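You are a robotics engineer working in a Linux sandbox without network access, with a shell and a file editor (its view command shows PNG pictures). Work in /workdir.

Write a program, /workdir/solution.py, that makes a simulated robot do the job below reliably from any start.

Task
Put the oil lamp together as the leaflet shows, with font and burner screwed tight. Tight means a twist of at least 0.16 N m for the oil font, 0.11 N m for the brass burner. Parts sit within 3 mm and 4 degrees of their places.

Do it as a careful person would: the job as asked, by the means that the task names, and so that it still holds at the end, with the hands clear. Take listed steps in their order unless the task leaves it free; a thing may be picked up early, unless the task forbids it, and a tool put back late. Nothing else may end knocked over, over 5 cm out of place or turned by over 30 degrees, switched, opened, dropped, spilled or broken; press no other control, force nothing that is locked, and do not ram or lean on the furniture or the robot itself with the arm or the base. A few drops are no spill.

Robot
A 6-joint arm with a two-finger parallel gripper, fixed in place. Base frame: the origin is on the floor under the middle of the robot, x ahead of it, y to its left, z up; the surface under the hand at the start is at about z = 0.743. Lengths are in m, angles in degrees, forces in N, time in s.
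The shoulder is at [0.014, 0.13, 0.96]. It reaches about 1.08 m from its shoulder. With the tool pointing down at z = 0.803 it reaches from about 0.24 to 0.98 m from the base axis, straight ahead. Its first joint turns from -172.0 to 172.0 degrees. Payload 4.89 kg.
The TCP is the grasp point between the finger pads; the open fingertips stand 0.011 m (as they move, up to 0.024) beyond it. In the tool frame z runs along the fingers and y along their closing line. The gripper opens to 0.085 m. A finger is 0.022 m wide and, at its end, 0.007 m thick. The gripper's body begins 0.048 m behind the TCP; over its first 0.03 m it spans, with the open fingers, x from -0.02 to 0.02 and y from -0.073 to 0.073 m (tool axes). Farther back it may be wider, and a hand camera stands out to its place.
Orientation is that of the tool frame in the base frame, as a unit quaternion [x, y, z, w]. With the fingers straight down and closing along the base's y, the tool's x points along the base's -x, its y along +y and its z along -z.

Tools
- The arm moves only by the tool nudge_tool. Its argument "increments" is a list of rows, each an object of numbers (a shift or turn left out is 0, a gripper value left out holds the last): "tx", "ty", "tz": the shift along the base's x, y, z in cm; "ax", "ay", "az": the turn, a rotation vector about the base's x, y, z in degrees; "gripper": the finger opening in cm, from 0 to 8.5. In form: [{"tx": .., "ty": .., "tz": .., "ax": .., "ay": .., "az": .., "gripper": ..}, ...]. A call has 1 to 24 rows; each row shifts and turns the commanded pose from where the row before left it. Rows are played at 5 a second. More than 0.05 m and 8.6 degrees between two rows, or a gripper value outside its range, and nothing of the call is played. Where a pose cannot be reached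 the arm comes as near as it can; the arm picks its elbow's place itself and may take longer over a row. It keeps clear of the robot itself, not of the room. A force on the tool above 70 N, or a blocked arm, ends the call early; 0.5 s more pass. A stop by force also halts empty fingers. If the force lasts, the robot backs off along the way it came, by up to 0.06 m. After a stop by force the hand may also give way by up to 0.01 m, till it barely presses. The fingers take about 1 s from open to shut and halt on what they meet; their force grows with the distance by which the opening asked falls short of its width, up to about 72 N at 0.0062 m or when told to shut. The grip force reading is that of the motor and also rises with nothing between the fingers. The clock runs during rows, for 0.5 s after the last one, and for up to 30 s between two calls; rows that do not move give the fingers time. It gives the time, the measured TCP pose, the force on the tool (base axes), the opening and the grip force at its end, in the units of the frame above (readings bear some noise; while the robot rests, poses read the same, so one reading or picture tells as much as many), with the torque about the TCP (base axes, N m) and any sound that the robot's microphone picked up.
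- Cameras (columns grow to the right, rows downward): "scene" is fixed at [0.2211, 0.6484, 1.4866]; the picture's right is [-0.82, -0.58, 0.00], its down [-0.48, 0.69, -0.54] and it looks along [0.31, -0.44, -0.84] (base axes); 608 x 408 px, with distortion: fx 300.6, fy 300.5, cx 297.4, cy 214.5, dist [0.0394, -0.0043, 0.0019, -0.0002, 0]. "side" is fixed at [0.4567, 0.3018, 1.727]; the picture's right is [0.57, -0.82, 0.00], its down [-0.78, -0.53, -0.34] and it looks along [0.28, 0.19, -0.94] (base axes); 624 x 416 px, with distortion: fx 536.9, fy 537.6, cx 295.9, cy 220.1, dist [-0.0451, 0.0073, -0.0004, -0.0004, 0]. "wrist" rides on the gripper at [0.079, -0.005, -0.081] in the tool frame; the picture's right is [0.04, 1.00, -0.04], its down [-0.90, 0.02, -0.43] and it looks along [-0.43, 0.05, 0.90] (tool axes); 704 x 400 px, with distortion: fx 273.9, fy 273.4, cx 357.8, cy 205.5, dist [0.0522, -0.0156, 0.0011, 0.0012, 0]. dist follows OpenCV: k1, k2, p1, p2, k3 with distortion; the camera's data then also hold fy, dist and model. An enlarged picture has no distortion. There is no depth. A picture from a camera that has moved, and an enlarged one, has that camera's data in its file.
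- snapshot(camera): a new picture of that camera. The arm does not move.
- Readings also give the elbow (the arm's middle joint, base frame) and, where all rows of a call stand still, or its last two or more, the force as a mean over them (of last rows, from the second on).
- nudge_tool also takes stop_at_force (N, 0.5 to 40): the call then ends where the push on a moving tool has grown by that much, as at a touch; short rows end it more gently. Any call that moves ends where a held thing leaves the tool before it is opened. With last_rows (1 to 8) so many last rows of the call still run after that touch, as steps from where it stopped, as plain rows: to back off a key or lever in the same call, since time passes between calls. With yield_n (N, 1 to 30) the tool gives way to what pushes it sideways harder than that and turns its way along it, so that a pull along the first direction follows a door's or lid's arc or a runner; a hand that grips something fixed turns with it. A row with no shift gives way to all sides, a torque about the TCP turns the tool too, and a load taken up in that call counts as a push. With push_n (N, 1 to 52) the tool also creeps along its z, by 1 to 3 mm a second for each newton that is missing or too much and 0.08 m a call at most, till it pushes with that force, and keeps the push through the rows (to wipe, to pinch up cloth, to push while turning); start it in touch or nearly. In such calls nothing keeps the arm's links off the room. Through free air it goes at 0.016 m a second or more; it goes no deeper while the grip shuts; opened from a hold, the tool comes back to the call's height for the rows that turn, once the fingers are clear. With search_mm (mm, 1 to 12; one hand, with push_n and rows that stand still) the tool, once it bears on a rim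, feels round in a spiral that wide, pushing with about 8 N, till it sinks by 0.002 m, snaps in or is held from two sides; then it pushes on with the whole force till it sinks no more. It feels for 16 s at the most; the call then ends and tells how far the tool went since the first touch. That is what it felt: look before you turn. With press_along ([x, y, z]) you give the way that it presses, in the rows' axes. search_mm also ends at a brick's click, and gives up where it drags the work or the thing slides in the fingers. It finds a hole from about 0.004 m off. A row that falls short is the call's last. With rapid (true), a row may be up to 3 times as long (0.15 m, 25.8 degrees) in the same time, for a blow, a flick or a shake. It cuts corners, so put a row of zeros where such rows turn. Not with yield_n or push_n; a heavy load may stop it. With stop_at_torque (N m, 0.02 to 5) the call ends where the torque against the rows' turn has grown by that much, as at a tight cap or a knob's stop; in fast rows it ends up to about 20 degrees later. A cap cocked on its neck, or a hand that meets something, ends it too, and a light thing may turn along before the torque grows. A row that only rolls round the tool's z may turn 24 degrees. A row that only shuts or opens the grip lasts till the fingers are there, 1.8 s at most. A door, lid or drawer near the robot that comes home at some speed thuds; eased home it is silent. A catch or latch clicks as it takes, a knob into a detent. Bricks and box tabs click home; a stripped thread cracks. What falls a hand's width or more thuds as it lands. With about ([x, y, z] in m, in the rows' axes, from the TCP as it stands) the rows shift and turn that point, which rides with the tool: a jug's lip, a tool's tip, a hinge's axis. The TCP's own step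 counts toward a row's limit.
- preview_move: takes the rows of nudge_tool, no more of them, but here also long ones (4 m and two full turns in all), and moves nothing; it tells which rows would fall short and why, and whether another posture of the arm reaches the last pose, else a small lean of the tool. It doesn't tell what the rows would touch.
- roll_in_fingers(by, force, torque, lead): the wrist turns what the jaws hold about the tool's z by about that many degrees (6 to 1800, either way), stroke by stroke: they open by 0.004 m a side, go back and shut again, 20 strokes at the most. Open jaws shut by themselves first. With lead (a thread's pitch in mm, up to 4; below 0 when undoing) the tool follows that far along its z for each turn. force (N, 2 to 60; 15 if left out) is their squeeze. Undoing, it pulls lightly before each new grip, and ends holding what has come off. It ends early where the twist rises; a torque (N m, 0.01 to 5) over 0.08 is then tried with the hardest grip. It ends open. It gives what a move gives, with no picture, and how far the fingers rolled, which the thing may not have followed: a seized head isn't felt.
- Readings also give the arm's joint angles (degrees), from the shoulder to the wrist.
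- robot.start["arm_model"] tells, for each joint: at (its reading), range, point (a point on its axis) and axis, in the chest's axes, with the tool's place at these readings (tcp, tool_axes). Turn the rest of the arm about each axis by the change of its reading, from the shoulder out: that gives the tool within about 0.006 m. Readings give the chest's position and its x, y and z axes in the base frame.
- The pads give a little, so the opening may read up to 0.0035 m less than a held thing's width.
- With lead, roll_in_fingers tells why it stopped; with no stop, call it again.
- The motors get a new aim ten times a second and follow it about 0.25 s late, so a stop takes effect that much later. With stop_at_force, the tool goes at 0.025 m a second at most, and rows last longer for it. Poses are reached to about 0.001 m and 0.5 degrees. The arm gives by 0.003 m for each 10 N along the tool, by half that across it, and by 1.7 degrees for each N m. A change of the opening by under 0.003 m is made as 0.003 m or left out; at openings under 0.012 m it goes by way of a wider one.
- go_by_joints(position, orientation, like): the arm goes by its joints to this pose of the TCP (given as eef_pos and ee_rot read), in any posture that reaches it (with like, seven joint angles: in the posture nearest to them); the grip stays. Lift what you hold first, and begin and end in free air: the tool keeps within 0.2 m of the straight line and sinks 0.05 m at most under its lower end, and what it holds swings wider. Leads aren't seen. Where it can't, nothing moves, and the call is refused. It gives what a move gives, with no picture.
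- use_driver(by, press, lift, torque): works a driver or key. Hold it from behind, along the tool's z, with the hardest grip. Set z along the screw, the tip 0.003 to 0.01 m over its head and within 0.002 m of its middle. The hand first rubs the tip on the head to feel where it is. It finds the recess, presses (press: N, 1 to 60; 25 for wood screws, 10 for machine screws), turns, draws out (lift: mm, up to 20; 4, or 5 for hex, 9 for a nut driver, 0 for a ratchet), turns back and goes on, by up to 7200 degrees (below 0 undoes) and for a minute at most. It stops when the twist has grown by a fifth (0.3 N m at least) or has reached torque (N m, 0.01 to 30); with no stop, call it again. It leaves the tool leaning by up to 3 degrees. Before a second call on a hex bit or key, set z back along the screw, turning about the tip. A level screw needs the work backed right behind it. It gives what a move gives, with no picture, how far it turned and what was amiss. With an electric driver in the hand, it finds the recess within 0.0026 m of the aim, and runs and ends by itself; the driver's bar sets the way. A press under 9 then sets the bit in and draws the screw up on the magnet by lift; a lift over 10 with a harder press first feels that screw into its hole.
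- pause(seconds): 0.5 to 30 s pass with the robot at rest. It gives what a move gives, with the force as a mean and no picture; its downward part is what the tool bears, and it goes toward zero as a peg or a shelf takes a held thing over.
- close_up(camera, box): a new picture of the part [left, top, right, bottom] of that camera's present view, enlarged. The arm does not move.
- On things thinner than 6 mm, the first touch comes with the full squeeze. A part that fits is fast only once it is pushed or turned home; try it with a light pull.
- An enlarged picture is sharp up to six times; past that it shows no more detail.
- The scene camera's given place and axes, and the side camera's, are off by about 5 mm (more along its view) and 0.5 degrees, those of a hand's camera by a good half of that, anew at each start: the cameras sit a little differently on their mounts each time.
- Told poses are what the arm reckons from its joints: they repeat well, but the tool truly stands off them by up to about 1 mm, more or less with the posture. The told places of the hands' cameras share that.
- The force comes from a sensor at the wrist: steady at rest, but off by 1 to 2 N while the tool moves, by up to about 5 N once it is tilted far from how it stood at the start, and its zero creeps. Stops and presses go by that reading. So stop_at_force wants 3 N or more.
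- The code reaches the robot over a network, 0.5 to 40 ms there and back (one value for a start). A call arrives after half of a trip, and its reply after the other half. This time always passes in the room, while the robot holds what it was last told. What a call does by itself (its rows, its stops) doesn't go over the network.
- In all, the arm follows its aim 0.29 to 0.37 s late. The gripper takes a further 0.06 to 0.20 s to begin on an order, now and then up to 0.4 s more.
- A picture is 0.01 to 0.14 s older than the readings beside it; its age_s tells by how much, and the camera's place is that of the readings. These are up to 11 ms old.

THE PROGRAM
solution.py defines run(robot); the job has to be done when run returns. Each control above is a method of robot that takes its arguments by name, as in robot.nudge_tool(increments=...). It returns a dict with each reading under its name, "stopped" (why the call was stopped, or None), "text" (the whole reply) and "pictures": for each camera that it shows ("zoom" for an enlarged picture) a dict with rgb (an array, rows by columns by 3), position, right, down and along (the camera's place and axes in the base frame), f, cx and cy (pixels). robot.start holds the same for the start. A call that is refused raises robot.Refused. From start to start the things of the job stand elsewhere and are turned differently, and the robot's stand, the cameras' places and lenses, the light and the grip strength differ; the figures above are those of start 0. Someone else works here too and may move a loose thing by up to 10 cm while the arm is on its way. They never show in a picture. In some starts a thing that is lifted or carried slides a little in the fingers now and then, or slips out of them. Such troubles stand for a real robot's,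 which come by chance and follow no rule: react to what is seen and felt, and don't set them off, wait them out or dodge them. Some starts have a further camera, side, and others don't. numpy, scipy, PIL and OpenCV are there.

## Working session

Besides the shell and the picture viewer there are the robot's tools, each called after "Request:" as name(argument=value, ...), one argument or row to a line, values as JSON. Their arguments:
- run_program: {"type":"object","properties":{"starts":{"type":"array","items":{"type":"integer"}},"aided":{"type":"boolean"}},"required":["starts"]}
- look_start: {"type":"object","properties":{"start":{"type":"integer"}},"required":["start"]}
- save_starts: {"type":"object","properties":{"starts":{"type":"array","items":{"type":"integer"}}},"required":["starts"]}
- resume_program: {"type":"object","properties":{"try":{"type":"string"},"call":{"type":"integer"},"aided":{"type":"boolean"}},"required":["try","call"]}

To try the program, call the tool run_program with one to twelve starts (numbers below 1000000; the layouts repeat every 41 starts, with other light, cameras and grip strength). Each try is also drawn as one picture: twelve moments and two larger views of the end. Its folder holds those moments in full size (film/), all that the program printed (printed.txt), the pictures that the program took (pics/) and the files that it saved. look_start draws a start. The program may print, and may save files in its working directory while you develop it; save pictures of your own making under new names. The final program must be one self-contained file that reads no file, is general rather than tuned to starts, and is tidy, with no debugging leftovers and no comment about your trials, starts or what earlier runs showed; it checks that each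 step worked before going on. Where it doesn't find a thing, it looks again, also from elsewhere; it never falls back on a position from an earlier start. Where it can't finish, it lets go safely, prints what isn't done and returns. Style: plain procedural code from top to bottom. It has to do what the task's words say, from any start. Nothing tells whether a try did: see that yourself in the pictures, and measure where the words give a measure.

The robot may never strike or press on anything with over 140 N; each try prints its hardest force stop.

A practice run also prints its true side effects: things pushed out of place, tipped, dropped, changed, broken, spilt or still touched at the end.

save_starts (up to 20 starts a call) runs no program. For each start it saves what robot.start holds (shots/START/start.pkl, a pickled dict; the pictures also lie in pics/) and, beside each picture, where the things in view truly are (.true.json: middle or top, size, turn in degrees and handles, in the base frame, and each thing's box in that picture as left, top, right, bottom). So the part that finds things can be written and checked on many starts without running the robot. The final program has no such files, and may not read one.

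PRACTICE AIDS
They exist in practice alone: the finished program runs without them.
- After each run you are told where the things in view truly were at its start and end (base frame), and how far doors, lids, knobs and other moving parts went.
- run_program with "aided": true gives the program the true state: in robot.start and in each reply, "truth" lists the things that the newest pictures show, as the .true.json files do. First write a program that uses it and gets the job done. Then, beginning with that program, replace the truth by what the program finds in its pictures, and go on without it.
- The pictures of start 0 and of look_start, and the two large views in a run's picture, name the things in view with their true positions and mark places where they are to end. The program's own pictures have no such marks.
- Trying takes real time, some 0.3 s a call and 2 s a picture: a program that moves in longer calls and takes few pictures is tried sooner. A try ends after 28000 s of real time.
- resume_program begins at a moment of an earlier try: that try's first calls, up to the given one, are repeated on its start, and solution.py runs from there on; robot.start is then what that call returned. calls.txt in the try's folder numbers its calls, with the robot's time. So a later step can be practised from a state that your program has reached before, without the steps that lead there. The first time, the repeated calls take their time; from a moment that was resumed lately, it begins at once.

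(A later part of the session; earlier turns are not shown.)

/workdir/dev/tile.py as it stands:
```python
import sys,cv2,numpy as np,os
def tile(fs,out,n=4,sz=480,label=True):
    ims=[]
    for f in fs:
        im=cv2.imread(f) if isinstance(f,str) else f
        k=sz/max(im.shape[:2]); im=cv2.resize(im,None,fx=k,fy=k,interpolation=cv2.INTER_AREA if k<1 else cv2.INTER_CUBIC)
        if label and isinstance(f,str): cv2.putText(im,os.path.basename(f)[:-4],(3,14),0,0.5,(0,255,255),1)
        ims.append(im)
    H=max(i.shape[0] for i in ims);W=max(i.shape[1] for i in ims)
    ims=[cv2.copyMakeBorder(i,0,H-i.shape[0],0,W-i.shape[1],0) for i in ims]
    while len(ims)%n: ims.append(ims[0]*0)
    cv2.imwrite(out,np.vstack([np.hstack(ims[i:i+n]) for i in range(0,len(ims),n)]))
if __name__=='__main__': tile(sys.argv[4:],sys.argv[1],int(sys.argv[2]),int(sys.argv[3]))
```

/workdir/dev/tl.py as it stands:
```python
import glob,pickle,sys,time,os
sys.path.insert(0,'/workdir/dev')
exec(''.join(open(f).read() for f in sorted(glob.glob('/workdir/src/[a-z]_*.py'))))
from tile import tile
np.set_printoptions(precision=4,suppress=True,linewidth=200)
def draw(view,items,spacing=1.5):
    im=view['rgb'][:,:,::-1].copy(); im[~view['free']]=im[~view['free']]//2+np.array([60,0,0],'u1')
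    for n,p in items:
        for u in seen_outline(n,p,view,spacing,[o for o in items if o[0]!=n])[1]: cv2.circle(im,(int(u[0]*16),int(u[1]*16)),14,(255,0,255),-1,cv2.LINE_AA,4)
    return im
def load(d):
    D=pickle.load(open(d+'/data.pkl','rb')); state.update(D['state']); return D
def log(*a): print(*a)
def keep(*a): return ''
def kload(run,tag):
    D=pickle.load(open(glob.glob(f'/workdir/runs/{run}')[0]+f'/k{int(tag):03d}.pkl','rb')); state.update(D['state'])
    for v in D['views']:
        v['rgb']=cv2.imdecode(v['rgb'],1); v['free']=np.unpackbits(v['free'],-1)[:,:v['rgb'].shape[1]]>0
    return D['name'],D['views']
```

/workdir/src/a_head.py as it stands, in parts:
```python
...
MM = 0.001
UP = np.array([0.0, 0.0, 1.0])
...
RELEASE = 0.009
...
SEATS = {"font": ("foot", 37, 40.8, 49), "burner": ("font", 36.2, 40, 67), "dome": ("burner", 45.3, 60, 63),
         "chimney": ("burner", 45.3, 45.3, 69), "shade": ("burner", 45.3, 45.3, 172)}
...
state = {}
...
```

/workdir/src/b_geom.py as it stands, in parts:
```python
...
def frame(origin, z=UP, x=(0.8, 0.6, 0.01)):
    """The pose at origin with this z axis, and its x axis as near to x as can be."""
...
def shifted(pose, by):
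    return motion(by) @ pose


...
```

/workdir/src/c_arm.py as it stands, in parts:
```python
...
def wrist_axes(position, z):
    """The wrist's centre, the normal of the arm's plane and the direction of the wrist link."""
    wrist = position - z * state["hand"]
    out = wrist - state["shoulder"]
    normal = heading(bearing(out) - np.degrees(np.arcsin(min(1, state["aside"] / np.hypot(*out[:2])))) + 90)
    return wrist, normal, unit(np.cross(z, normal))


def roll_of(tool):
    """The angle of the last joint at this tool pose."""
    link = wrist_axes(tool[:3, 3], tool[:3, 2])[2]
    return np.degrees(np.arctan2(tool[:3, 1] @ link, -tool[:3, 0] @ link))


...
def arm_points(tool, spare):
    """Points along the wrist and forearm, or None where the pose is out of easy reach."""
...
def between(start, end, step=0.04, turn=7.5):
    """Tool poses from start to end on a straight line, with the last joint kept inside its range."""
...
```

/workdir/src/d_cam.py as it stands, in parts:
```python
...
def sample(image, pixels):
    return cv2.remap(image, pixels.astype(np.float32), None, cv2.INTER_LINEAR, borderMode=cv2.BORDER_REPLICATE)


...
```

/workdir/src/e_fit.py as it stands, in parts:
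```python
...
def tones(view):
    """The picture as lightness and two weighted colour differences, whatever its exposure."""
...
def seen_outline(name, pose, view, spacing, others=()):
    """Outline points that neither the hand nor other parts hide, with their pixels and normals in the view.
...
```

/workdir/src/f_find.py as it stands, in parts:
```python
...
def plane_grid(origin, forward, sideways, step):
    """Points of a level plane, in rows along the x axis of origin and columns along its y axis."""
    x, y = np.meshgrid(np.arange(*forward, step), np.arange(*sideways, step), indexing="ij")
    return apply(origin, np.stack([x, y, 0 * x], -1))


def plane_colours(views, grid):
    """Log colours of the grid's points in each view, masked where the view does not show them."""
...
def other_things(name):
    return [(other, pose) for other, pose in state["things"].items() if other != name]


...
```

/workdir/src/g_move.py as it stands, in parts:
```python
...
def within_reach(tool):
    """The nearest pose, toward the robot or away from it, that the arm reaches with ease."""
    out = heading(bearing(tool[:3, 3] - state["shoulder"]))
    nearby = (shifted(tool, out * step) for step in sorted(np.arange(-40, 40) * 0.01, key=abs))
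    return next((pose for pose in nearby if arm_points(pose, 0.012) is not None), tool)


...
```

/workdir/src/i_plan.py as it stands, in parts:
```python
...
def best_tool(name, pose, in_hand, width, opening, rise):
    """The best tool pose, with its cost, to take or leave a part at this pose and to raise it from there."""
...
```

```bash
cd /workdir && cat > /tmp/a.py <<'E'
exec(open('/workdir/dev/tl.py').read())
kload('016_start11',40)
print({k:state[k] for k in ('shoulder','upper','fore','aside','link','hand')})
name='burner'; base, seat, release, entry = SEATS[name]; size=MM*state['scale']; things=state['things']
target=frame(things[base][:3, 3] + UP * release * size); rise=(entry - release) * size + 0.014
tool = best_tool(name, target, state["held"][name], state["width"], state["width"] + RELEASE, rise)[1]
T=shifted(tool,UP*rise); S=state['tool']
def why(tool):
    wrist, normal, link = wrist_axes(tool[:3, 3], tool[:3, 2])
    knuckle = wrist - link * state["link"]; end = knuckle - normal * state["aside"]; out = end - state["shoulder"]
    return 'p',tool[:3,3],'z',tool[:3,2],'roll %.0f span %.2f fwd %.2f sing %.2f'%(roll_of(tool),np.linalg.norm(out),out@np.cross(normal,UP),tool[:3,2]@normal),arm_points(tool,0) is not None
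print(*why(S)); print(*why(T))
h=max(S[2,3],T[2,3])+.06
c=[S,*[within_reach(shifted(e,UP*(h-e[2,3]))) for e in (S,T)],T]
for a,b in zip(c,c[1:]):
    for t in between(a,b,.02,10): print(*why(t))
    print()
E
python3 /tmp/a.py
```

```text
{'shoulder': array([ 0.0601, -0.0002,  0.9599]), 'upper': np.float64(0.42498882551357553), 'fore': np.float64(0.3919416988431042), 'aside': np.float64(0.13397874), 'link': np.float64(0.10000753000000001), 'hand': np.float64(0.24202351000000003)}
p [0.2876 0.5575 0.8039] z [ 0.198   0.5348 -0.8215] roll -11 span 0.36 fwd 0.36 sing 0.19 True
p [0.4816 0.4893 0.9106] z [-0.7307  0.6827 -0.0078] roll 1 span 0.67 fwd 0.67 sing 0.87 True
p [0.2876 0.5575 0.8224] z [ 0.198   0.5348 -0.8215] roll -11 span 0.36 fwd 0.36 sing 0.19 True
p [0.2876 0.5575 0.8409] z [ 0.198   0.5348 -0.8215] roll -11 span 0.36 fwd 0.36 sing 0.19 True
p [0.2876 0.5575 0.8595] z [ 0.198   0.5348 -0.8215] roll -11 span 0.36 fwd 0.36 sing 0.19 True
p [0.2876 0.5575 0.878 ] z [ 0.198   0.5348 -0.8215] roll -11 span 0.37 fwd 0.36 sing 0.19 True
p [0.2876 0.5575 0.8965] z [ 0.198   0.5348 -0.8215] roll -11 span 0.37 fwd 0.36 sing 0.19 True
p [0.2876 0.5575 0.915 ] z [ 0.198   0.5348 -0.8215] roll -11 span 0.37 fwd 0.36 sing 0.19 True
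p [0.2876 0.5575 0.9335] z [ 0.198   0.5348 -0.8215] roll -11 span 0.38 fwd 0.36 sing 0.19 True
p [0.2876 0.5575 0.9521] z [ 0.198   0.5348 -0.8215] roll -11 span 0.39 fwd 0.36 sing 0.19 True
p [0.2876 0.5575 0.9706] z [ 0.198   0.5348 -0.8215] roll -11 span 0.39 fwd 0.36 sing 0.19 True

p [0.2954 0.5548 0.9706] z [ 0.1659  0.5575 -0.8134] roll -10 span 0.39 fwd 0.36 sing 0.25 True
p [0.3031 0.552  0.9706] z [ 0.1314  0.5807 -0.8035] roll -10 span 0.39 fwd 0.36 sing 0.31 True
p [0.3109 0.5493 0.9706] z [ 0.0947  0.6041 -0.7913] roll -9 span 0.39 fwd 0.36 sing 0.37 True
p [0.3186 0.5466 0.9706] z [ 0.0556  0.6274 -0.7767] roll -9 span 0.39 fwd 0.36 sing 0.43 True
p [0.3264 0.5439 0.9706] z [ 0.0142  0.6506 -0.7593] roll -8 span 0.39 fwd 0.36 sing 0.50 True
p [0.3342 0.5411 0.9706] z [-0.0293  0.6731 -0.739 ] roll -8 span 0.39 fwd 0.36 sing 0.56 True
p [0.3419 0.5384 0.9706] z [-0.0747  0.6945 -0.7156] roll -7 span 0.39 fwd 0.37 sing 0.61 True
p [0.3497 0.5357 0.9706] z [-0.1217  0.7146 -0.6888] roll -7 span 0.40 fwd 0.37 sing 0.67 True
p [0.3574 0.533  0.9706] z [-0.1699  0.7329 -0.6588] roll -6 span 0.40 fwd 0.38 sing 0.72 True
p [0.3652 0.5302 0.9706] z [-0.2187  0.749  -0.6255] roll -6 span 0.41 fwd 0.39 sing 0.76 True
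p [0.373  0.5275 0.9706] z [-0.2677  0.7625 -0.5891] roll -6 span 0.42 fwd 0.39 sing 0.80 True
p [0.3807 0.5248 0.9706] z [-0.3161  0.7731 -0.5499] roll -5 span 0.43 fwd 0.40 sing 0.83 True
p [0.3885 0.522  0.9706] z [-0.3636  0.7806 -0.5084] roll -5 span 0.44 fwd 0.42 sing 0.86 True
p [0.3962 0.5193 0.9706] z [-0.4093  0.785  -0.465 ] roll -4 span 0.45 fwd 0.43 sing 0.88 True
p [0.404  0.5166 0.9706] z [-0.4529  0.7863 -0.4203] roll -4 span 0.47 fwd 0.45 sing 0.90 True
p [0.4118 0.5139 0.9706] z [-0.494   0.7845 -0.3748] roll -3 span 0.49 fwd 0.47 sing 0.91 True
p [0.4195 0.5111 0.9706] z [-0.5322  0.78   -0.3292] roll -3 span 0.51 fwd 0.49 sing 0.92 True
p [0.4273 0.5084 0.9706] z [-0.5673  0.773  -0.284 ] roll -2 span 0.53 fwd 0.51 sing 0.92 True
p [0.435  0.5057 0.9706] z [-0.5993  0.7638 -0.2397] roll -2 span 0.56 fwd 0.54 sing 0.92 True
p [0.4428 0.5029 0.9706] z [-0.6281  0.7529 -0.1966] roll -1 span 0.58 fwd 0.56 sing 0.91 True
p [0.4506 0.5002 0.9706] z [-0.654   0.7405 -0.155 ] roll -1 span 0.60 fwd 0.58 sing 0.91 True
p [0.4583 0.4975 0.9706] z [-0.6769  0.727  -0.1153] roll -0 span 0.62 fwd 0.61 sing 0.90 True
p [0.4661 0.4948 0.9706] z [-0.6972  0.7126 -0.0774] roll 0 span 0.64 fwd 0.63 sing 0.89 True
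p [0.4738 0.492  0.9706] z [-0.7151  0.6978 -0.0416] roll 1 span 0.66 fwd 0.65 sing 0.88 True
p [0.4816 0.4893 0.9706] z [-0.7307  0.6827 -0.0078] roll 1 span 0.68 fwd 0.67 sing 0.87 True

p [0.4816 0.4893 0.9556] z [-0.7307  0.6827 -0.0078] roll 1 span 0.67 fwd 0.67 sing 0.87 True
p [0.4816 0.4893 0.9406] z [-0.7307  0.6827 -0.0078] roll 1 span 0.67 fwd 0.67 sing 0.87 True
p [0.4816 0.4893 0.9256] z [-0.7307  0.6827 -0.0078] roll 1 span 0.67 fwd 0.67 sing 0.87 True
p [0.4816 0.4893 0.9106] z [-0.7307  0.6827 -0.0078] roll 1 span 0.67 fwd 0.67 sing 0.87 True
```

```bash
cd /workdir && for s in 4 5; do echo == $s; awk '/plan chimney/,/plan shade/' runs/016_start$s/log.txt | cut -c1-230 | tail -32; done
```

```text
== 4
    11 {'stop_at_force': 8} t572 c151 p[0.6323 0.5643 0.8755] F[0.4 0.9 0.1] T[-0.13  0.06  0.01] w0.0524 g0.1 j6 -1.6 
    3 {} t573 c151 p[0.6324 0.5645 0.8747] F[0.3 0.2 0. ] T[-0.03  0.04  0.01] w0.0524 g0.0 j6 -1.9 
    3 {} t574 c151 p[0.6319 0.5641 0.8747] F[-0.1  0.4 -0.6] T[-0.05 -0.01  0.01] w0.0524 g0.1 j6 -1.9 
    2 {} t576 c151 p[0.632  0.5641 0.8747] F[0.1 0.5 0.1] T[-0.05  0.02  0.02] w0.0372 g58.2 j6 -1.9 
    7 {} t578 c151 p[0.6318 0.5641 0.9096] F[ 0.3  0.1 -2.9] T[-0.02  0.05  0.  ] w0.0372 g57.6 j6 -1.9 
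glance chimney 0.55 moved 0.0007 [ 0.0032 -0.0019 -1.     -0.0009  0.0003  0.1185] k028
    15 {} t584 c152 p[0.4517 0.5246 1.0306] F[ 0.2  0.6 -1.9] T[-0.07  0.02  0.02] w0.0372 g57.7 j6 4.4 
glance chimney 0.56 moved 0.0004 [ 0.0025 -0.0016 -1.     -0.0007  0.0006  0.1184] k029
    6 {'stop_at_force': 5} t587 c153 p[0.4524 0.5252 1.0038] F[ 0.1  0.8 -1.4] T[-0.12  0.06  0.02] w0.0372 g57.8 j6 4.5 
    22 {'stop_at_force': 5} t590 c153 p[0.4522 0.5254 0.9958] F[ 0.3  0.4 -1.7] T[-0.04  0.03  0.  ] w0.0372 g57.9 j6 4.5 stopped in row 13: the force on the tool changed by as much as was asked; the commanded pose now lies on the
glance chimney 0.56 moved 0.0005 [ 0.0044 -0.0012 -1.     -0.0009  0.0001  0.1184] k030
down chimney 0 0.0035 [0.001  0.0006]
    3 {} t593 c155 p[0.4522 0.525  1.0006] F[ 0.   0.6 -2.4] T[-0.08  0.    0.  ] w0.0372 g58.1 j6 4.5 
glance chimney 0.56 moved 0.0004 [ 0.0059 -0.0014 -1.     -0.0012  0.0004  0.1182] k031
    3 {} t595 c156 p[0.4523 0.5251 1.0008] F[ 0.7  0.4 -2.6] T[-0.05  0.1   0.  ] w0.0372 g57.7 j6 4.4 
    3 {} t597 c156 p[0.4516 0.5241 1.0004] F[ 0.9  1.  -1.8] T[ 0.   -0.01  0.  ] w0.0372 g58.2 j6 4.4 
    3 {} t598 c156 p[0.4525 0.5255 1.0005] F[ 0.3  0.9 -1.9] T[-0.12  0.03  0.01] w0.0372 g57.8 j6 4.4 
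    1 {'stop_at_force': 5} t599 c156 p[0.4518 0.5245 1.0005] F[ 0.1  0.9 -2. ] T[-0.13  0.02 -0.01] w0.0372 g58.2 j6 4.4 
    19 {'stop_at_force': 5} t601 c156 p[0.452  0.5247 0.9957] F[ 0.6  1.8 -2.3] T[-0.11 -0.04  0.02] w0.0372 g57.8 j6 4.4 stopped in row 10: the force on the tool changed by as much as was asked; the commanded pose now lies on the
glance chimney 0.58 moved 0.0007 [-0.0001 -0.0023 -1.     -0.0005  0.0006  0.1184] k032
down chimney 1 0.0034 [-0.0004 -0.0002]
    5 {'push_n': 6, 'search_mm': 3, 'press_along': [0, 0, -1]} t620 c158 p[0.4511 0.5247 0.992 ] F[2.  0.1 3.9] T[-0.17  0.03  0.05] w0.0367 g56.0 j6 5.0 the tool went since the first touch: [-0.0003, 0.0002, -0.0035]
    2 {} t622 c158 p[0.4512 0.5247 0.992 ] F[ 0.6  0.8 -0.9] T[-0.1   0.07  0.01] w0.0461 g0.1 j6 5.1 
    8 {} t624 c158 p[0.4507 0.5248 1.0343] F[ 0.1  0.5 -0.9] T[-0.06  0.01 -0.01] w0.0461 g0.0 j6 4.6 
    8 {} t627 c158 p[0.4334 0.5302 1.0813] F[ 1.   0.8 -1.5] T[-0.07  0.07 -0.04] w0.0461 g0.0 j6 33.0 
    10 {} t630 c158 p[0.4624 0.5527 1.0781] F[ 0.3  0.4 -0.4] T[-0.07  0.03  0.01] w0.0461 g0.1 j6 -15.0 
    11 {} t633 c158 p[0.4507 0.479  1.0749] F[-0.3  2.1  0. ] T[-0.25 -0.05 -0.05] w0.0461 g0.0 j6 -71.3 
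locate chimney 0.53 [0.4514 0.5252 0.9358] tilt 0.1 moved 0.0024 3 k033
over seat chimney [-0.6  0.4] -0.5 0.1
over seat chimney [-0.6  0.4] -0.5 0.1
over seat shade [ 56.4 228.9] -118.5 0.1
plan shade 4 ('pitch 26 lean 26 roll -0', (0.004, 0.02)) k034
== 5
    3 {} t568 c147 p[0.7849 0.4299 0.86  ] F[-0.9  0.3  0. ] T[-0.03 -0.13  0.01] w0.0508 g0.1 j6 4.6 
    3 {} t570 c147 p[0.7861 0.4295 0.8602] F[-0.9  0.8 -0.7] T[-0.1  -0.12  0.02] w0.0508 g0.1 j6 4.4 
    3 {} t571 c147 p[0.7849 0.43   0.8603] F[-0.9  0.5 -0.3] T[-0.06 -0.12  0.01] w0.0508 g0.0 j6 4.5 
    2 {} t573 c147 p[0.7849 0.4305 0.8602] F[-1.4 -0.1 -0.2] T[ 0.04 -0.17  0.01] w0.0353 g46.6 j6 4.9 
    7 {} t575 c147 p[0.7849 0.4303 0.896 ] F[-1.   0.7 -2. ] T[-0.09 -0.14  0.  ] w0.0353 g47.0 j6 4.9 
glance chimney 0.66 moved 0.0005 [ 0.0046 -0.002  -1.     -0.001  -0.      0.113 ] k027
    16 {} t580 c148 p[0.5814 0.4439 1.0055] F[-0.2 -0.2 -1.3] T[ 0.05 -0.03  0.01] w0.0353 g46.8 j6 2.3 
glance chimney 0.66 moved 0.0003 [ 0.004  -0.004  -1.     -0.0009  0.0003  0.113 ] k028
    3 {} t583 c150 p[0.5815 0.4442 1.0064] F[-0.1  0.2 -1.6] T[-0.01 -0.02  0.01] w0.0353 g46.7 j6 2.5 
    3 {} t584 c150 p[0.5816 0.4439 1.0053] F[-0.4  0.4 -0.9] T[-0.03 -0.04  0.  ] w0.0353 g46.9 j6 2.4 
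    5 {'stop_at_force': 5} t586 c150 p[0.5811 0.4443 0.9819] F[ 0.   0.5 -0.8] T[-0.14 -0.2   0.  ] w0.0353 g46.9 j6 2.5 
    22 {'stop_at_force': 5} t589 c150 p[0.5814 0.4441 0.9743] F[-0.3  0.2  0.2] T[-0.03 -0.09  0.02] w0.0353 g46.7 j6 2.4 stopped in row 12: the force on the tool changed by as much as was asked; the commanded pose now lies on the
glance chimney 0.64 moved 0.0006 [ 0.007  -0.0041 -1.     -0.0013  0.0003  0.1134] k029
down chimney 0 0.0034 [0.0002 0.0001]
    3 {} t592 c151 p[0.5806 0.4443 0.9791] F[ 0.8  0.4 -0.8] T[-0.19 -0.18  0.  ] w0.0353 g47.8 j6 2.5 
glance chimney 0.65 moved 0.0003 [ 0.0081 -0.003  -1.     -0.0014  0.0003  0.1131] k030
    3 {} t595 c153 p[0.5812 0.4442 0.9789] F[ 1.2  0.1 -1.3] T[-0.15 -0.16  0.01] w0.0353 g46.9 j6 2.4 
    1 {'stop_at_force': 5} t596 c153 p[0.5812 0.4442 0.9789] F[ 1.1  0.3 -1.1] T[-0.17 -0.16  0.  ] w0.0353 g47.0 j6 2.4 
    19 {'stop_at_force': 5} t598 c153 p[0.5819 0.4438 0.9743] F[-0.5  0.5  0.1] T[-0.04 -0.1   0.01] w0.0353 g47.0 j6 2.2 stopped in row 10: the force on the tool changed by as much as was asked; the commanded pose now lies on the
glance chimney 0.65 moved 0.0004 [ 0.0099 -0.0038 -0.9999 -0.0015  0.0004  0.1135] k031
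down chimney 1 0.0033 [0.     0.0001]
    5 {'push_n': 6, 'search_mm': 3, 'press_along': [0, 0, -1]} t617 c154 p[0.5824 0.4441 0.9705] F[-1.7  0.1  5.3] T[-0.07  0.05  0.03] w0.0353 g47.2 j6 3.0 the tool went since the first touch: [0.0006, 0.0003, -0.0038]
    2 {} t618 c154 p[0.5823 0.4441 0.9705] F[-0.7  0.2 -0.8] T[-0.01 -0.09  0.01] w0.0444 g0.1 j6 3.0 
    8 {} t621 c154 p[0.583  0.4439 1.0128] F[-0.3  0.6 -1.2] T[-0.08 -0.04  0.  ] w0.0444 g0.0 j6 2.3 
    10 {} t624 c154 p[0.5534 0.4373 1.0579] F[-0.4  0.2 -0.3] T[-0.03 -0.06  0.02] w0.0444 g0.0 j6 42.2 
    10 {} t626 c154 p[0.6009 0.4473 1.0594] F[-1.3  0.2 -0.4] T[-0.05 -0.17  0.02] w0.0444 g0.1 j6 -4.5 
    11 {} t629 c154 p[0.5873 0.3865 1.0487] F[ 0.   0.9 -0.7] T[-0.08  0.    0.02] w0.0444 g0.1 j6 -60.5 
locate chimney 0.56 [0.5825 0.4439 0.9168] tilt 0.1 moved 0.0019 3 k032
over seat chimney [ 0.4 -0.6] 0.4 0.1
over seat chimney [ 0.4 -0.6] 0.4 0.1
over seat shade [146.1  30. ] -117.8 0.0
plan shade 4 ('pitch 26 lean 26 roll -4', (0.004, 0.02)) k033
```

```bash
cd /workdir && awk '/plan chimney/,/plan shade/' runs/016_start20/log.txt | cut -c1-210 | grep -v '{} t.*g0\.[0-9] ' | head -90
```

```text
plan chimney 20 None k025
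stage chimney 95 [0.5073 0.6024 0.753 ] 120
glance chimney 0.52 moved 0.0002 [-0.8693 -0.0017  0.4944  0.0358  0.0005  0.0347] k026
    12 {'stop_at_force': 8} t588 c151 p[0.9146 0.5294 0.7793] F[-0.1 -0.6  0.1] T[0.05 0.   0.04] w0.0664 g0.1 j6 -6.8 
    2 {} t590 c151 p[0.9146 0.5293 0.7795] F[-0.4 -0.4 -0.3] T[ 0.02 -0.05  0.  ] w0.0500 g79.4 j6 -6.8 
    7 {} t592 c151 p[0.9143 0.529  0.8141] F[-0.8 -1.5 -2.2] T[ 0.21 -0.11  0.02] w0.0500 g79.8 j6 -6.8 
glance chimney 0.4 moved 0.0005 [-0.8645 -0.0021  0.5026  0.0354  0.0003 -0.0102] k027
    24 {} t600 c152 p[0.5505 0.5939 0.9425] F[-1. -2.  0.] T[ 0.21 -0.23 -0.08] w0.0500 g79.8 j6 -132.9 
    8 {} t602 c152 p[0.5309 0.5983 0.8222] F[-1.5 -2.3 -0.2] T[ 0.25 -0.28 -0.14] w0.0500 g79.7 j6 -139.9 
glance chimney 0.46 moved 0.0004 [-0.8648 -0.0024  0.5022  0.0352  0.0001 -0.0104] k028
    3 {} t605 c154 p[0.5318 0.5971 0.822 ] F[-1.5 -1.7 -0.6] T[ 0.18 -0.25 -0.1 ] w0.0500 g79.5 j6 -140.0 
    3 {} t606 c154 p[0.5309 0.5967 0.8229] F[-1.7 -1.7 -0.7] T[ 0.19 -0.27 -0.1 ] w0.0500 g79.7 j6 -140.0 
    3 {} t608 c154 p[0.5314 0.5971 0.822 ] F[-1.4 -2.1 -0.7] T[ 0.25 -0.23 -0.11] w0.0500 g79.3 j6 -140.1 
    5 {'stop_at_force': 5} t609 c154 p[0.5315 0.5974 0.7993] F[-1.  -1.4 -0.5] T[ 0.15 -0.19 -0.04] w0.0500 g79.6 j6 -140.0 
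    23 {'stop_at_force': 5} t611 c154 p[0.5319 0.5978 0.7949] F[-0.8 -2.3  1.1] T[ 0.37 -0.18 -0.15] w0.0500 g79.0 j6 -139.8 stopped in row 8: the force on the tool changed by as much as was asked; the commande
glance chimney 0.45 moved 0.0005 [-0.8629 -0.0008  0.5054  0.0353 -0.0001 -0.0105] k029
down chimney 0 0.0080 [0.0007 0.0007]
    3 {} t614 c156 p[0.5315 0.5979 0.7994] F[-0.8 -1.9 -1.1] T[ 0.24 -0.13 -0.11] w0.0500 g79.3 j6 -139.8 
glance chimney 0.46 moved 0.0003 [-0.8637 -0.0006  0.504   0.0355 -0.0001 -0.0103] k030
    3 {} t618 c157 p[0.5314 0.5966 0.7996] F[-0.9 -1.7 -0.7] T[ 0.19 -0.18 -0.07] w0.0500 g79.6 j6 -139.9 
    3 {} t619 c157 p[0.5306 0.5974 0.7999] F[-1.2 -2.1 -1. ] T[ 0.24 -0.2  -0.1 ] w0.0500 g79.1 j6 -139.9 
    3 {} t620 c157 p[0.5306 0.5974 0.7999] F[-1.4 -2.1 -1. ] T[ 0.24 -0.22 -0.11] w0.0500 g79.7 j6 -139.9 
    1 {'stop_at_force': 5} t621 c157 p[0.5321 0.5971 0.7996] F[-0.9 -2.6 -0.6] T[ 0.3  -0.18 -0.13] w0.0500 g79.5 j6 -139.9 
    23 {'stop_at_force': 5} t623 c157 p[0.5323 0.5977 0.7945] F[-0.9 -2.1  1. ] T[ 0.27 -0.13 -0.13] w0.0500 g80.0 j6 -139.9 stopped in row 9: the force on the tool changed by as much as was asked; the commande
glance chimney 0.45 moved 0.0004 [-0.8636 -0.0016  0.5042  0.0353 -0.0001 -0.0106] k031
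down chimney 1 0.0075 [0.0011 0.0005]
    5 {'push_n': 6, 'search_mm': 3, 'press_along': [0, 0, -1]} t642 c159 p[0.5324 0.5962 0.7949] F[1.6 1.5 6. ] T[ 0.22 -0.15 -0.09] w0.0500 g79.6 j6 -138.4 the tool went since the first touch: [0.0005, -0.0014
    3 {} t644 c159 p[0.5308 0.5951 0.7966] F[-1.2 -1.4 -1.3] T[ 0.15 -0.18 -0.07] w0.0500 g78.6 j6 -138.8 
glance chimney 0.45 moved 0.0003 [-0.8641 -0.0013  0.5034  0.0354 -0.0001 -0.0103] k032
    3 {} t646 c160 p[0.5317 0.5971 0.7962] F[-1.3 -2.5 -0.8] T[ 0.28 -0.21 -0.12] w0.0500 g79.2 j6 -140.1 
    3 {} t648 c160 p[0.5316 0.5973 0.7969] F[-1.9 -1.9 -0.6] T[ 0.19 -0.3  -0.1 ] w0.0500 g79.7 j6 -139.7 
    3 {} t649 c160 p[0.5309 0.5967 0.7964] F[-1.2 -1.9 -0.6] T[ 0.2  -0.2  -0.08] w0.0500 g78.8 j6 -139.5 
    1 {'stop_at_force': 5} t650 c160 p[0.5317 0.5972 0.7974] F[-1.4 -1.1 -1.1] T[ 0.13 -0.24 -0.06] w0.0500 g79.6 j6 -140.0 
    21 {'stop_at_force': 5} t652 c160 p[0.5319 0.5977 0.7947] F[-0.8 -0.7  1.1] T[ 0.12 -0.19 -0.06] w0.0500 g79.5 j6 -140.0 stopped in row 6: the force on the tool changed by as much as was asked; the commande
glance chimney 0.45 moved 0.0004 [-0.8635 -0.0015  0.5044  0.0352  0.0001 -0.0105] k033
down chimney 2 0.0075 [0.0006 0.0005]
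    5 {'push_n': 6, 'search_mm': 3, 'press_along': [0, 0, -1]} t670 c162 p[0.532  0.5966 0.7949] F[0.9 1.1 6.4] T[ 0.32 -0.04 -0.14] w0.0500 g79.3 j6 -139.2 the tool went since the first touch: [0.0003, -0.0009
    3 {} t672 c162 p[0.5312 0.5951 0.7966] F[-0.9 -1.2 -1. ] T[ 0.13 -0.16 -0.06] w0.0500 g79.8 j6 -139.3 
MISHAP the chimney does not go down to its place k034
    5 {} t673 c162 p[0.5312 0.5951 0.7967] F[-0.9 -1.  -1.1] T[ 0.11 -0.15 -0.05] w0.0500 g79.7 j6 -139.3 
    24 {} t679 c162 p[0.5193 0.5953 0.8794] F[-2.7 -3.4 -0.9] T[ 0.27 -0.25 -0.32] w0.0487 g71.0 j6 8.0 
    18 {} t683 c162 p[0.5099 0.5951 0.8795] F[-2.3 -3.5  0.3] T[-0.01 -0.17 -0.3 ] w0.0487 g71.4 j6 126.0 
    24 {'stop_at_force': 5} t686 c162 p[0.5102 0.5952 0.8498] F[-2.6 -3.   2.9] T[-0.08 -0.23 -0.31] w0.0487 g71.2 j6 125.9 stopped in row 13: the force on the tool changed by as much as was asked; the commande
locate dome 0.85 [0.6326 0.5071 0.8796] tilt 0.3 moved 0.0003 3 k035
over seat dome [-0.8 -0.9] 0.1 0.3
locate chimney 0.04 [0.5095 0.604  0.8238] tilt 178.9 moved 0.0015 3 k036
locate shade 0.7 [0.6105 0.6976 0.7908] tilt 0.1 moved 0.0006 3 k037
survey k038
  candidate chimney 0.29 [0.4657 0.7054 0.7727] 89 0.23
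locate chimney 0.47 [0.4663 0.7059 0.7717] tilt 88.4 moved 0.0017 3 k039
fixtures [ -61. -136.   -0.] [  69. -131.   -0.] [-60. 151.   0.]
over seat chimney [-15. 266.] -162.4 88.4
plan chimney 84 ('pitch 50 lean 38 roll 106', (np.float64(0.03549800880455625), np.float64(0.05149800880455625))) k040
glance chimney 0.61 moved 0.0004 [-0.7705  0.0002 -0.6375  0.0833 -0.0012  0.1257] k041
    11 {'stop_at_force': 8} t795 c196 p[0.4885 0.6554 0.7832] F[-2.9 -2.2  1.5] T[ 0.1  -0.34 -0.26] w0.0521 g0.1 j6 105.7 
    2 {} t801 c196 p[0.4879 0.6554 0.7833] F[-2.3 -2.6  1.3] T[ 0.14 -0.26 -0.21] w0.0367 g83.6 j6 105.8 
    7 {} t803 c196 p[0.4878 0.6556 0.8181] F[-2.4 -2.6 -0.9] T[ 0.16 -0.29 -0.25] w0.0367 g85.1 j6 105.8 
glance chimney 0.54 moved 0.0005 [-0.7706 -0.0006 -0.6373  0.0828  0.      0.0819] k042
    24 {} t810 c197 p[0.5893 0.5419 1.0512] F[-0.4 -1.3 -1.6] T[ 0.09 -0.01  0.05] w0.0367 g85.0 j6 24.2 
    9 {} t813 c197 p[0.6249 0.5018 1.0212] F[-0.2 -1.  -1.2] T[0.06 0.03 0.06] w0.0367 g85.1 j6 -4.5 
glance chimney 0.5 moved 0.0003 [-0.7697 -0.0002 -0.6384  0.0829 -0.0002  0.0819] k043
    3 {} t815 c199 p[0.6249 0.5018 1.0213] F[-0.2 -0.7 -1. ] T[0.   0.05 0.05] w0.0367 g84.5 j6 -4.5 
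    3 {} t817 c199 p[0.6244 0.5026 1.0208] F[-0.5 -1.3 -1.6] T[ 0.09 -0.02  0.07] w0.0367 g85.1 j6 -4.5 
    3 {} t818 c199 p[0.6235 0.5023 1.0215] F[-0.5 -1.3 -1.6] T[ 0.1  -0.02  0.07] w0.0367 g85.3 j6 -4.8 
    6 {'stop_at_force': 5} t820 c199 p[0.625  0.5021 0.9966] F[-0.3 -0.9 -0.8] T[0.   0.07 0.07] w0.0367 g84.7 j6 -4.5 
    23 {'stop_at_force': 5} t823 c199 p[0.6249 0.5021 0.9879] F[-0.8 -0.9  1. ] T[0.   0.   0.02] w0.0367 g84.8 j6 -4.5 stopped in row 13: the force on the tool changed by as much as was asked; the commanded po
glance chimney 0.46 moved 0.0003 [-0.7721 -0.001  -0.6355  0.0829  0.0001  0.0817] k044
down chimney 0 0.0039 [0.0002 0.0001]
    3 {} t826 c200 p[0.625  0.5019 0.9927] F[-0.6 -1.4 -2.4] T[ 0.15 -0.11  0.07] w0.0367 g84.2 j6 -4.5 
glance chimney 0.48 moved 0.0003 [-0.7731 -0.0006 -0.6342  0.0832 -0.0001  0.0816] k045
    3 {} t829 c202 p[0.625  0.5019 0.9926] F[-0.6 -1.3 -2.4] T[ 0.14 -0.1   0.06] w0.0367 g85.0 j6 -4.5 
    3 {} t830 c202 p[0.6239 0.5025 0.9923] F[-0.1 -3.  -1.6] T[-0.1   0.08  0.11] w0.0367 g84.7 j6 -4.6 
    3 {} t831 c202 p[0.6239 0.5022 0.9932] F[-0.5 -2.5 -2.5] T[ 0.02 -0.04  0.1 ] w0.0367 g85.1 j6 -4.6 
    1 {'stop_at_force': 5} t832 c202 p[0.6239 0.5022 0.9932] F[-0.3 -2.5 -2.2] T[0.01 0.   0.11] w0.0367 g84.6 j6 -4.6 
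    20 {'stop_at_force': 5} t835 c202 p[0.6241 0.5018 0.9838] F[-1.5 -1.7  0.1] T[ 0.03 -0.07  0.04] w0.0367 g84.7 j6 -4.6 stopped in row 12: the force on the tool changed by as much as was asked; the commanded
down chimney 1 -0.0004 [-0.0002 -0.0003]
locate chimney 0.57 [0.6331 0.5083 0.9289] tilt 0.0 moved 0.0008 3 k046
over seat chimney [ 0.4 -0.2] -0.3 0.0
over seat chimney [ 0.4 -0.2] -0.3 0.0
over seat shade [ 98.9 169.9] -117.9 0.1
plan shade 4 ('pitch 26 lean 26 roll 6', (0.004, 0.02)) k047
```

```bash
cd /workdir && cat >> dev/tl.py <<'E'
def surveys(pat='01[56]_start*'):
    """(run, views, state after the search) for each survey"""
    for d in sorted(glob.glob('/workdir/runs/'+pat)):
        L=open(d+'/log.txt').read().split('\n'); r=os.path.basename(d); n=0
        for i,l in enumerate(L):
            if l.startswith('survey') and n<3:
                n+=1
                nxt=[m for m in L[i:] if m.startswith(('plan','MISHAP'))]
                if not nxt: continue
                views=kload(r,l.split()[-1][1:])[1]; kload(r,nxt[0].split()[-1][1:])
                yield r+':'+l.split()[-1],views
E
cat > /tmp/a.py <<'E'
exec(open('/workdir/dev/tl.py').read())
ims=[]
for r,views in surveys():
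    if 'burner' not in state['things']: print(r,'no burner'); continue
    B=[];T=[]
    for v in views:
        L=np.log(cv2.blur(v["rgb"], (3, 3)) + 10.0)
        pts,px,_=seen_outline('burner',state['things']['burner'],v,3.0,other_things('burner'))
        px=px[pts[:,2]>22]
        if len(px): B.append(sample(L,px[None])[0])
        g=plane_grid(state['board'],(-0.35,-0.18),(-0.3,0.3),0.005); c=plane_colours([v],g)[0]; T.append(c.data[~c.mask[...,0]])
    B=np.vstack(B);T=np.vstack(T)
    f=lambda X,a,b,q: np.percentile(X[:,a]-X[:,b],q).round(2)
    print(r,'G-B',f(B,1,2,[15,50,85]),f(T,1,2,[50,98]),'R-G',f(B,0,1,[15,50,85]),f(T,0,1,[50,98]),'R-B',f(B,0,2,[15,50,85]),f(T,0,2,[50,98]))
E
python3 /tmp/a.py
```

```text
015_start0:k001 G-B [0.3  0.67 0.89] [0.09 0.2 ] R-G [0.2  0.32 0.41] [0.27 0.36] R-B [0.53 0.98 1.3 ] [0.36 0.56]
015_start1:k001 G-B [0.3  0.56 0.84] [0.4  0.72] R-G [-0.01  0.07  0.19] [0.14 0.21] R-B [0.29 0.63 1.02] [0.55 0.93]
015_start1:k016 G-B [0.31 0.56 0.84] [0.41 0.72] R-G [-0.02  0.06  0.19] [0.14 0.21] R-B [0.3  0.62 1.01] [0.55 0.93]
015_start1:k026 G-B [0.32 0.55 0.84] [0.41 0.72] R-G [-0.01  0.07  0.18] [0.14 0.21] R-B [0.3  0.64 1.02] [0.55 0.93]
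015_start11:k001 G-B [0.2  0.39 0.71] [0.31 0.52] R-G [0.03 0.07 0.17] [0.1  0.14] R-B [0.24 0.46 0.87] [0.41 0.66]
015_start11:k059 G-B [0.2  0.39 0.71] [0.3  0.52] R-G [0.01 0.07 0.17] [0.1  0.14] R-B [0.23 0.45 0.87] [0.41 0.66]
015_start2:k001 G-B [0.25 0.47 0.69] [0.11 0.21] R-G [0.02 0.1  0.22] [0.24 0.33] R-B [0.29 0.56 0.88] [0.35 0.54]
015_start21:k001 G-B [0.26 0.48 0.82] [0.11 0.2 ] R-G [-0.02  0.03  0.17] [0.18 0.28] R-B [0.25 0.52 0.96] [0.28 0.48]
015_start26:k001 G-B [0.38 0.6  0.84] [0.19 0.28] R-G [0.09 0.18 0.3 ] [0.27 0.34] R-B [0.49 0.78 1.13] [0.45 0.6 ]
015_start3:k001 G-B [0.25 0.45 0.69] [0.19 0.26] R-G [-0.    0.06  0.19] [0.16 0.22] R-B [0.26 0.52 0.86] [0.35 0.47]
015_start3:k031 G-B [0.24 0.48 0.79] [0.19 0.26] R-G [0.06 0.19 0.33] [0.16 0.22] R-B [0.34 0.67 1.09] [0.35 0.47]
015_start3:k040 G-B [0.24 0.47 0.77] [0.19 0.26] R-G [0.06 0.19 0.33] [0.16 0.22] R-B [0.35 0.66 1.07] [0.35 0.47]
015_start4:k001 G-B [0.28 0.52 0.78] [0.29 0.52] R-G [0.06 0.17 0.28] [0.12 0.16] R-B [0.33 0.67 1.06] [0.42 0.67]
015_start4:k019 G-B [0.28 0.51 0.78] [0.29 0.52] R-G [0.06 0.16 0.28] [0.12 0.16] R-B [0.35 0.66 1.05] [0.42 0.67]
015_start4:k040 G-B [0.26 0.6  0.85] [0.29 0.54] R-G [0.05 0.18 0.32] [0.12 0.17] R-B [0.33 0.78 1.16] [0.42 0.69]
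015_start5:k001 G-B [0.2  0.43 0.64] [0.03 0.1 ] R-G [0.13 0.24 0.33] [0.29 0.37] R-B [0.4  0.63 0.94] [0.32 0.46]
015_start9:k001 G-B [0.17 0.43 0.78] [0.2  0.32] R-G [0.   0.04 0.15] [0.16 0.32] R-B [0.18 0.49 0.9 ] [0.37 0.69]
016_start11:k001 G-B [0.21 0.39 0.68] [0.31 0.52] R-G [0.03 0.07 0.16] [0.1  0.14] R-B [0.23 0.47 0.83] [0.41 0.66]
016_start11:k028 G-B [0.12 0.31 0.65] [0.3  0.51] R-G [0.   0.06 0.13] [0.1  0.14] R-B [0.15 0.34 0.76] [0.41 0.65]
016_start13:k001 G-B [0.31 0.79 0.98] [0.14 0.26] R-G [0.17 0.23 0.33] [0.14 0.2 ] R-B [0.46 1.03 1.31] [0.28 0.45]
016_start20:k001 G-B [0.58 0.98 1.13] [0.4  0.64] R-G [0.23 0.28 0.36] [0.21 0.26] R-B [0.82 1.26 1.47] [0.61 0.9 ]
016_start20:k038 G-B [0.32 0.66 1.  ] [0.4  0.64] R-G [0.05 0.22 0.36] [0.2  0.26] R-B [0.4  0.89 1.35] [0.61 0.89]
016_start26:k001 G-B [0.38 0.61 0.83] [0.19 0.28] R-G [0.09 0.18 0.29] [0.27 0.34] R-B [0.48 0.79 1.12] [0.46 0.6 ]
016_start28:k001 no burner
016_start28:k023 no burner
016_start28:k034 no burner
016_start3:k001 G-B [0.25 0.46 0.69] [0.19 0.25] R-G [-0.    0.06  0.2 ] [0.16 0.22] R-B [0.26 0.54 0.88] [0.35 0.47]
016_start3:k037 G-B [0.21 0.42 0.75] [0.19 0.26] R-G [0.02 0.14 0.29] [0.16 0.22] R-B [0.26 0.56 1.03] [0.35 0.47]
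016_start37:k001 G-B [0.28 0.52 0.81] [0.19 0.29] R-G [0.02 0.12 0.24] [0.22 0.31] R-B [0.32 0.61 1.02] [0.41 0.6 ]
016_start37:k024 G-B [0.21 0.36 0.76] [0.19 0.29] R-G [-0.    0.05  0.19] [0.22 0.3 ] R-B [0.22 0.41 0.96] [0.41 0.6 ]
016_start37:k037 no burner
016_start4:k001 G-B [0.27 0.54 0.77] [0.29 0.52] R-G [0.05 0.17 0.28] [0.12 0.16] R-B [0.32 0.7  1.04] [0.42 0.67]
016_start5:k001 G-B [0.19 0.43 0.64] [0.03 0.1 ] R-G [0.12 0.24 0.33] [0.29 0.37] R-B [0.36 0.63 0.95] [0.32 0.46]
016_start6:k001 G-B [0.24 0.42 0.63] [0.27 0.46] R-G [0.01 0.07 0.2 ] [0.18 0.26] R-B [0.24 0.5  0.84] [0.45 0.71]
016_start7:k001 G-B [0.25 0.68 0.98] [0.26 0.45] R-G [0.05 0.28 0.38] [0.25 0.32] R-B [0.3  0.96 1.36] [0.52 0.77]
016_start7:k035 G-B [0.24 0.66 0.95] [0.26 0.45] R-G [0.03 0.27 0.38] [0.25 0.32] R-B [0.27 0.94 1.33] [0.52 0.77]
016_start8:k001 G-B [0.3  0.52 0.67] [0.19 0.37] R-G [0.06 0.15 0.24] [0.12 0.16] R-B [0.39 0.67 0.9 ] [0.31 0.52]
```

```bash
cd /workdir && cat > /tmp/a.py <<'E'
exec(open('/workdir/dev/tl.py').read())
def brass_map(view):
    red, green, blue = np.log(cv2.blur(view["rgb"], (3, 3)) + 10.0).transpose(2, 0, 1)
    light=tones(view)[...,0]
    glitter=cv2.blur(abs(light-cv2.medianBlur(light,5)),(7,7))
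    return np.clip((green-blue-0.15)/0.25,0,1)*np.clip((glitter-0.012)/0.02,0,1)
ims=[]
for r,k in ('016_start28',23),('016_start37',37),('016_start20',1),('016_start11',28):
    n,views=kload(r,k)
    for v in views[1],views[4]:
        ims+=[v['rgb'][:300,150:550,::-1],np.dstack([(brass_map(v)*255).astype('u1')]*3)[:300,150:550]]
tile(ims,'/tmp/o.png',4,400)
E
python3 /tmp/a.py
```

```text
(no output)
```

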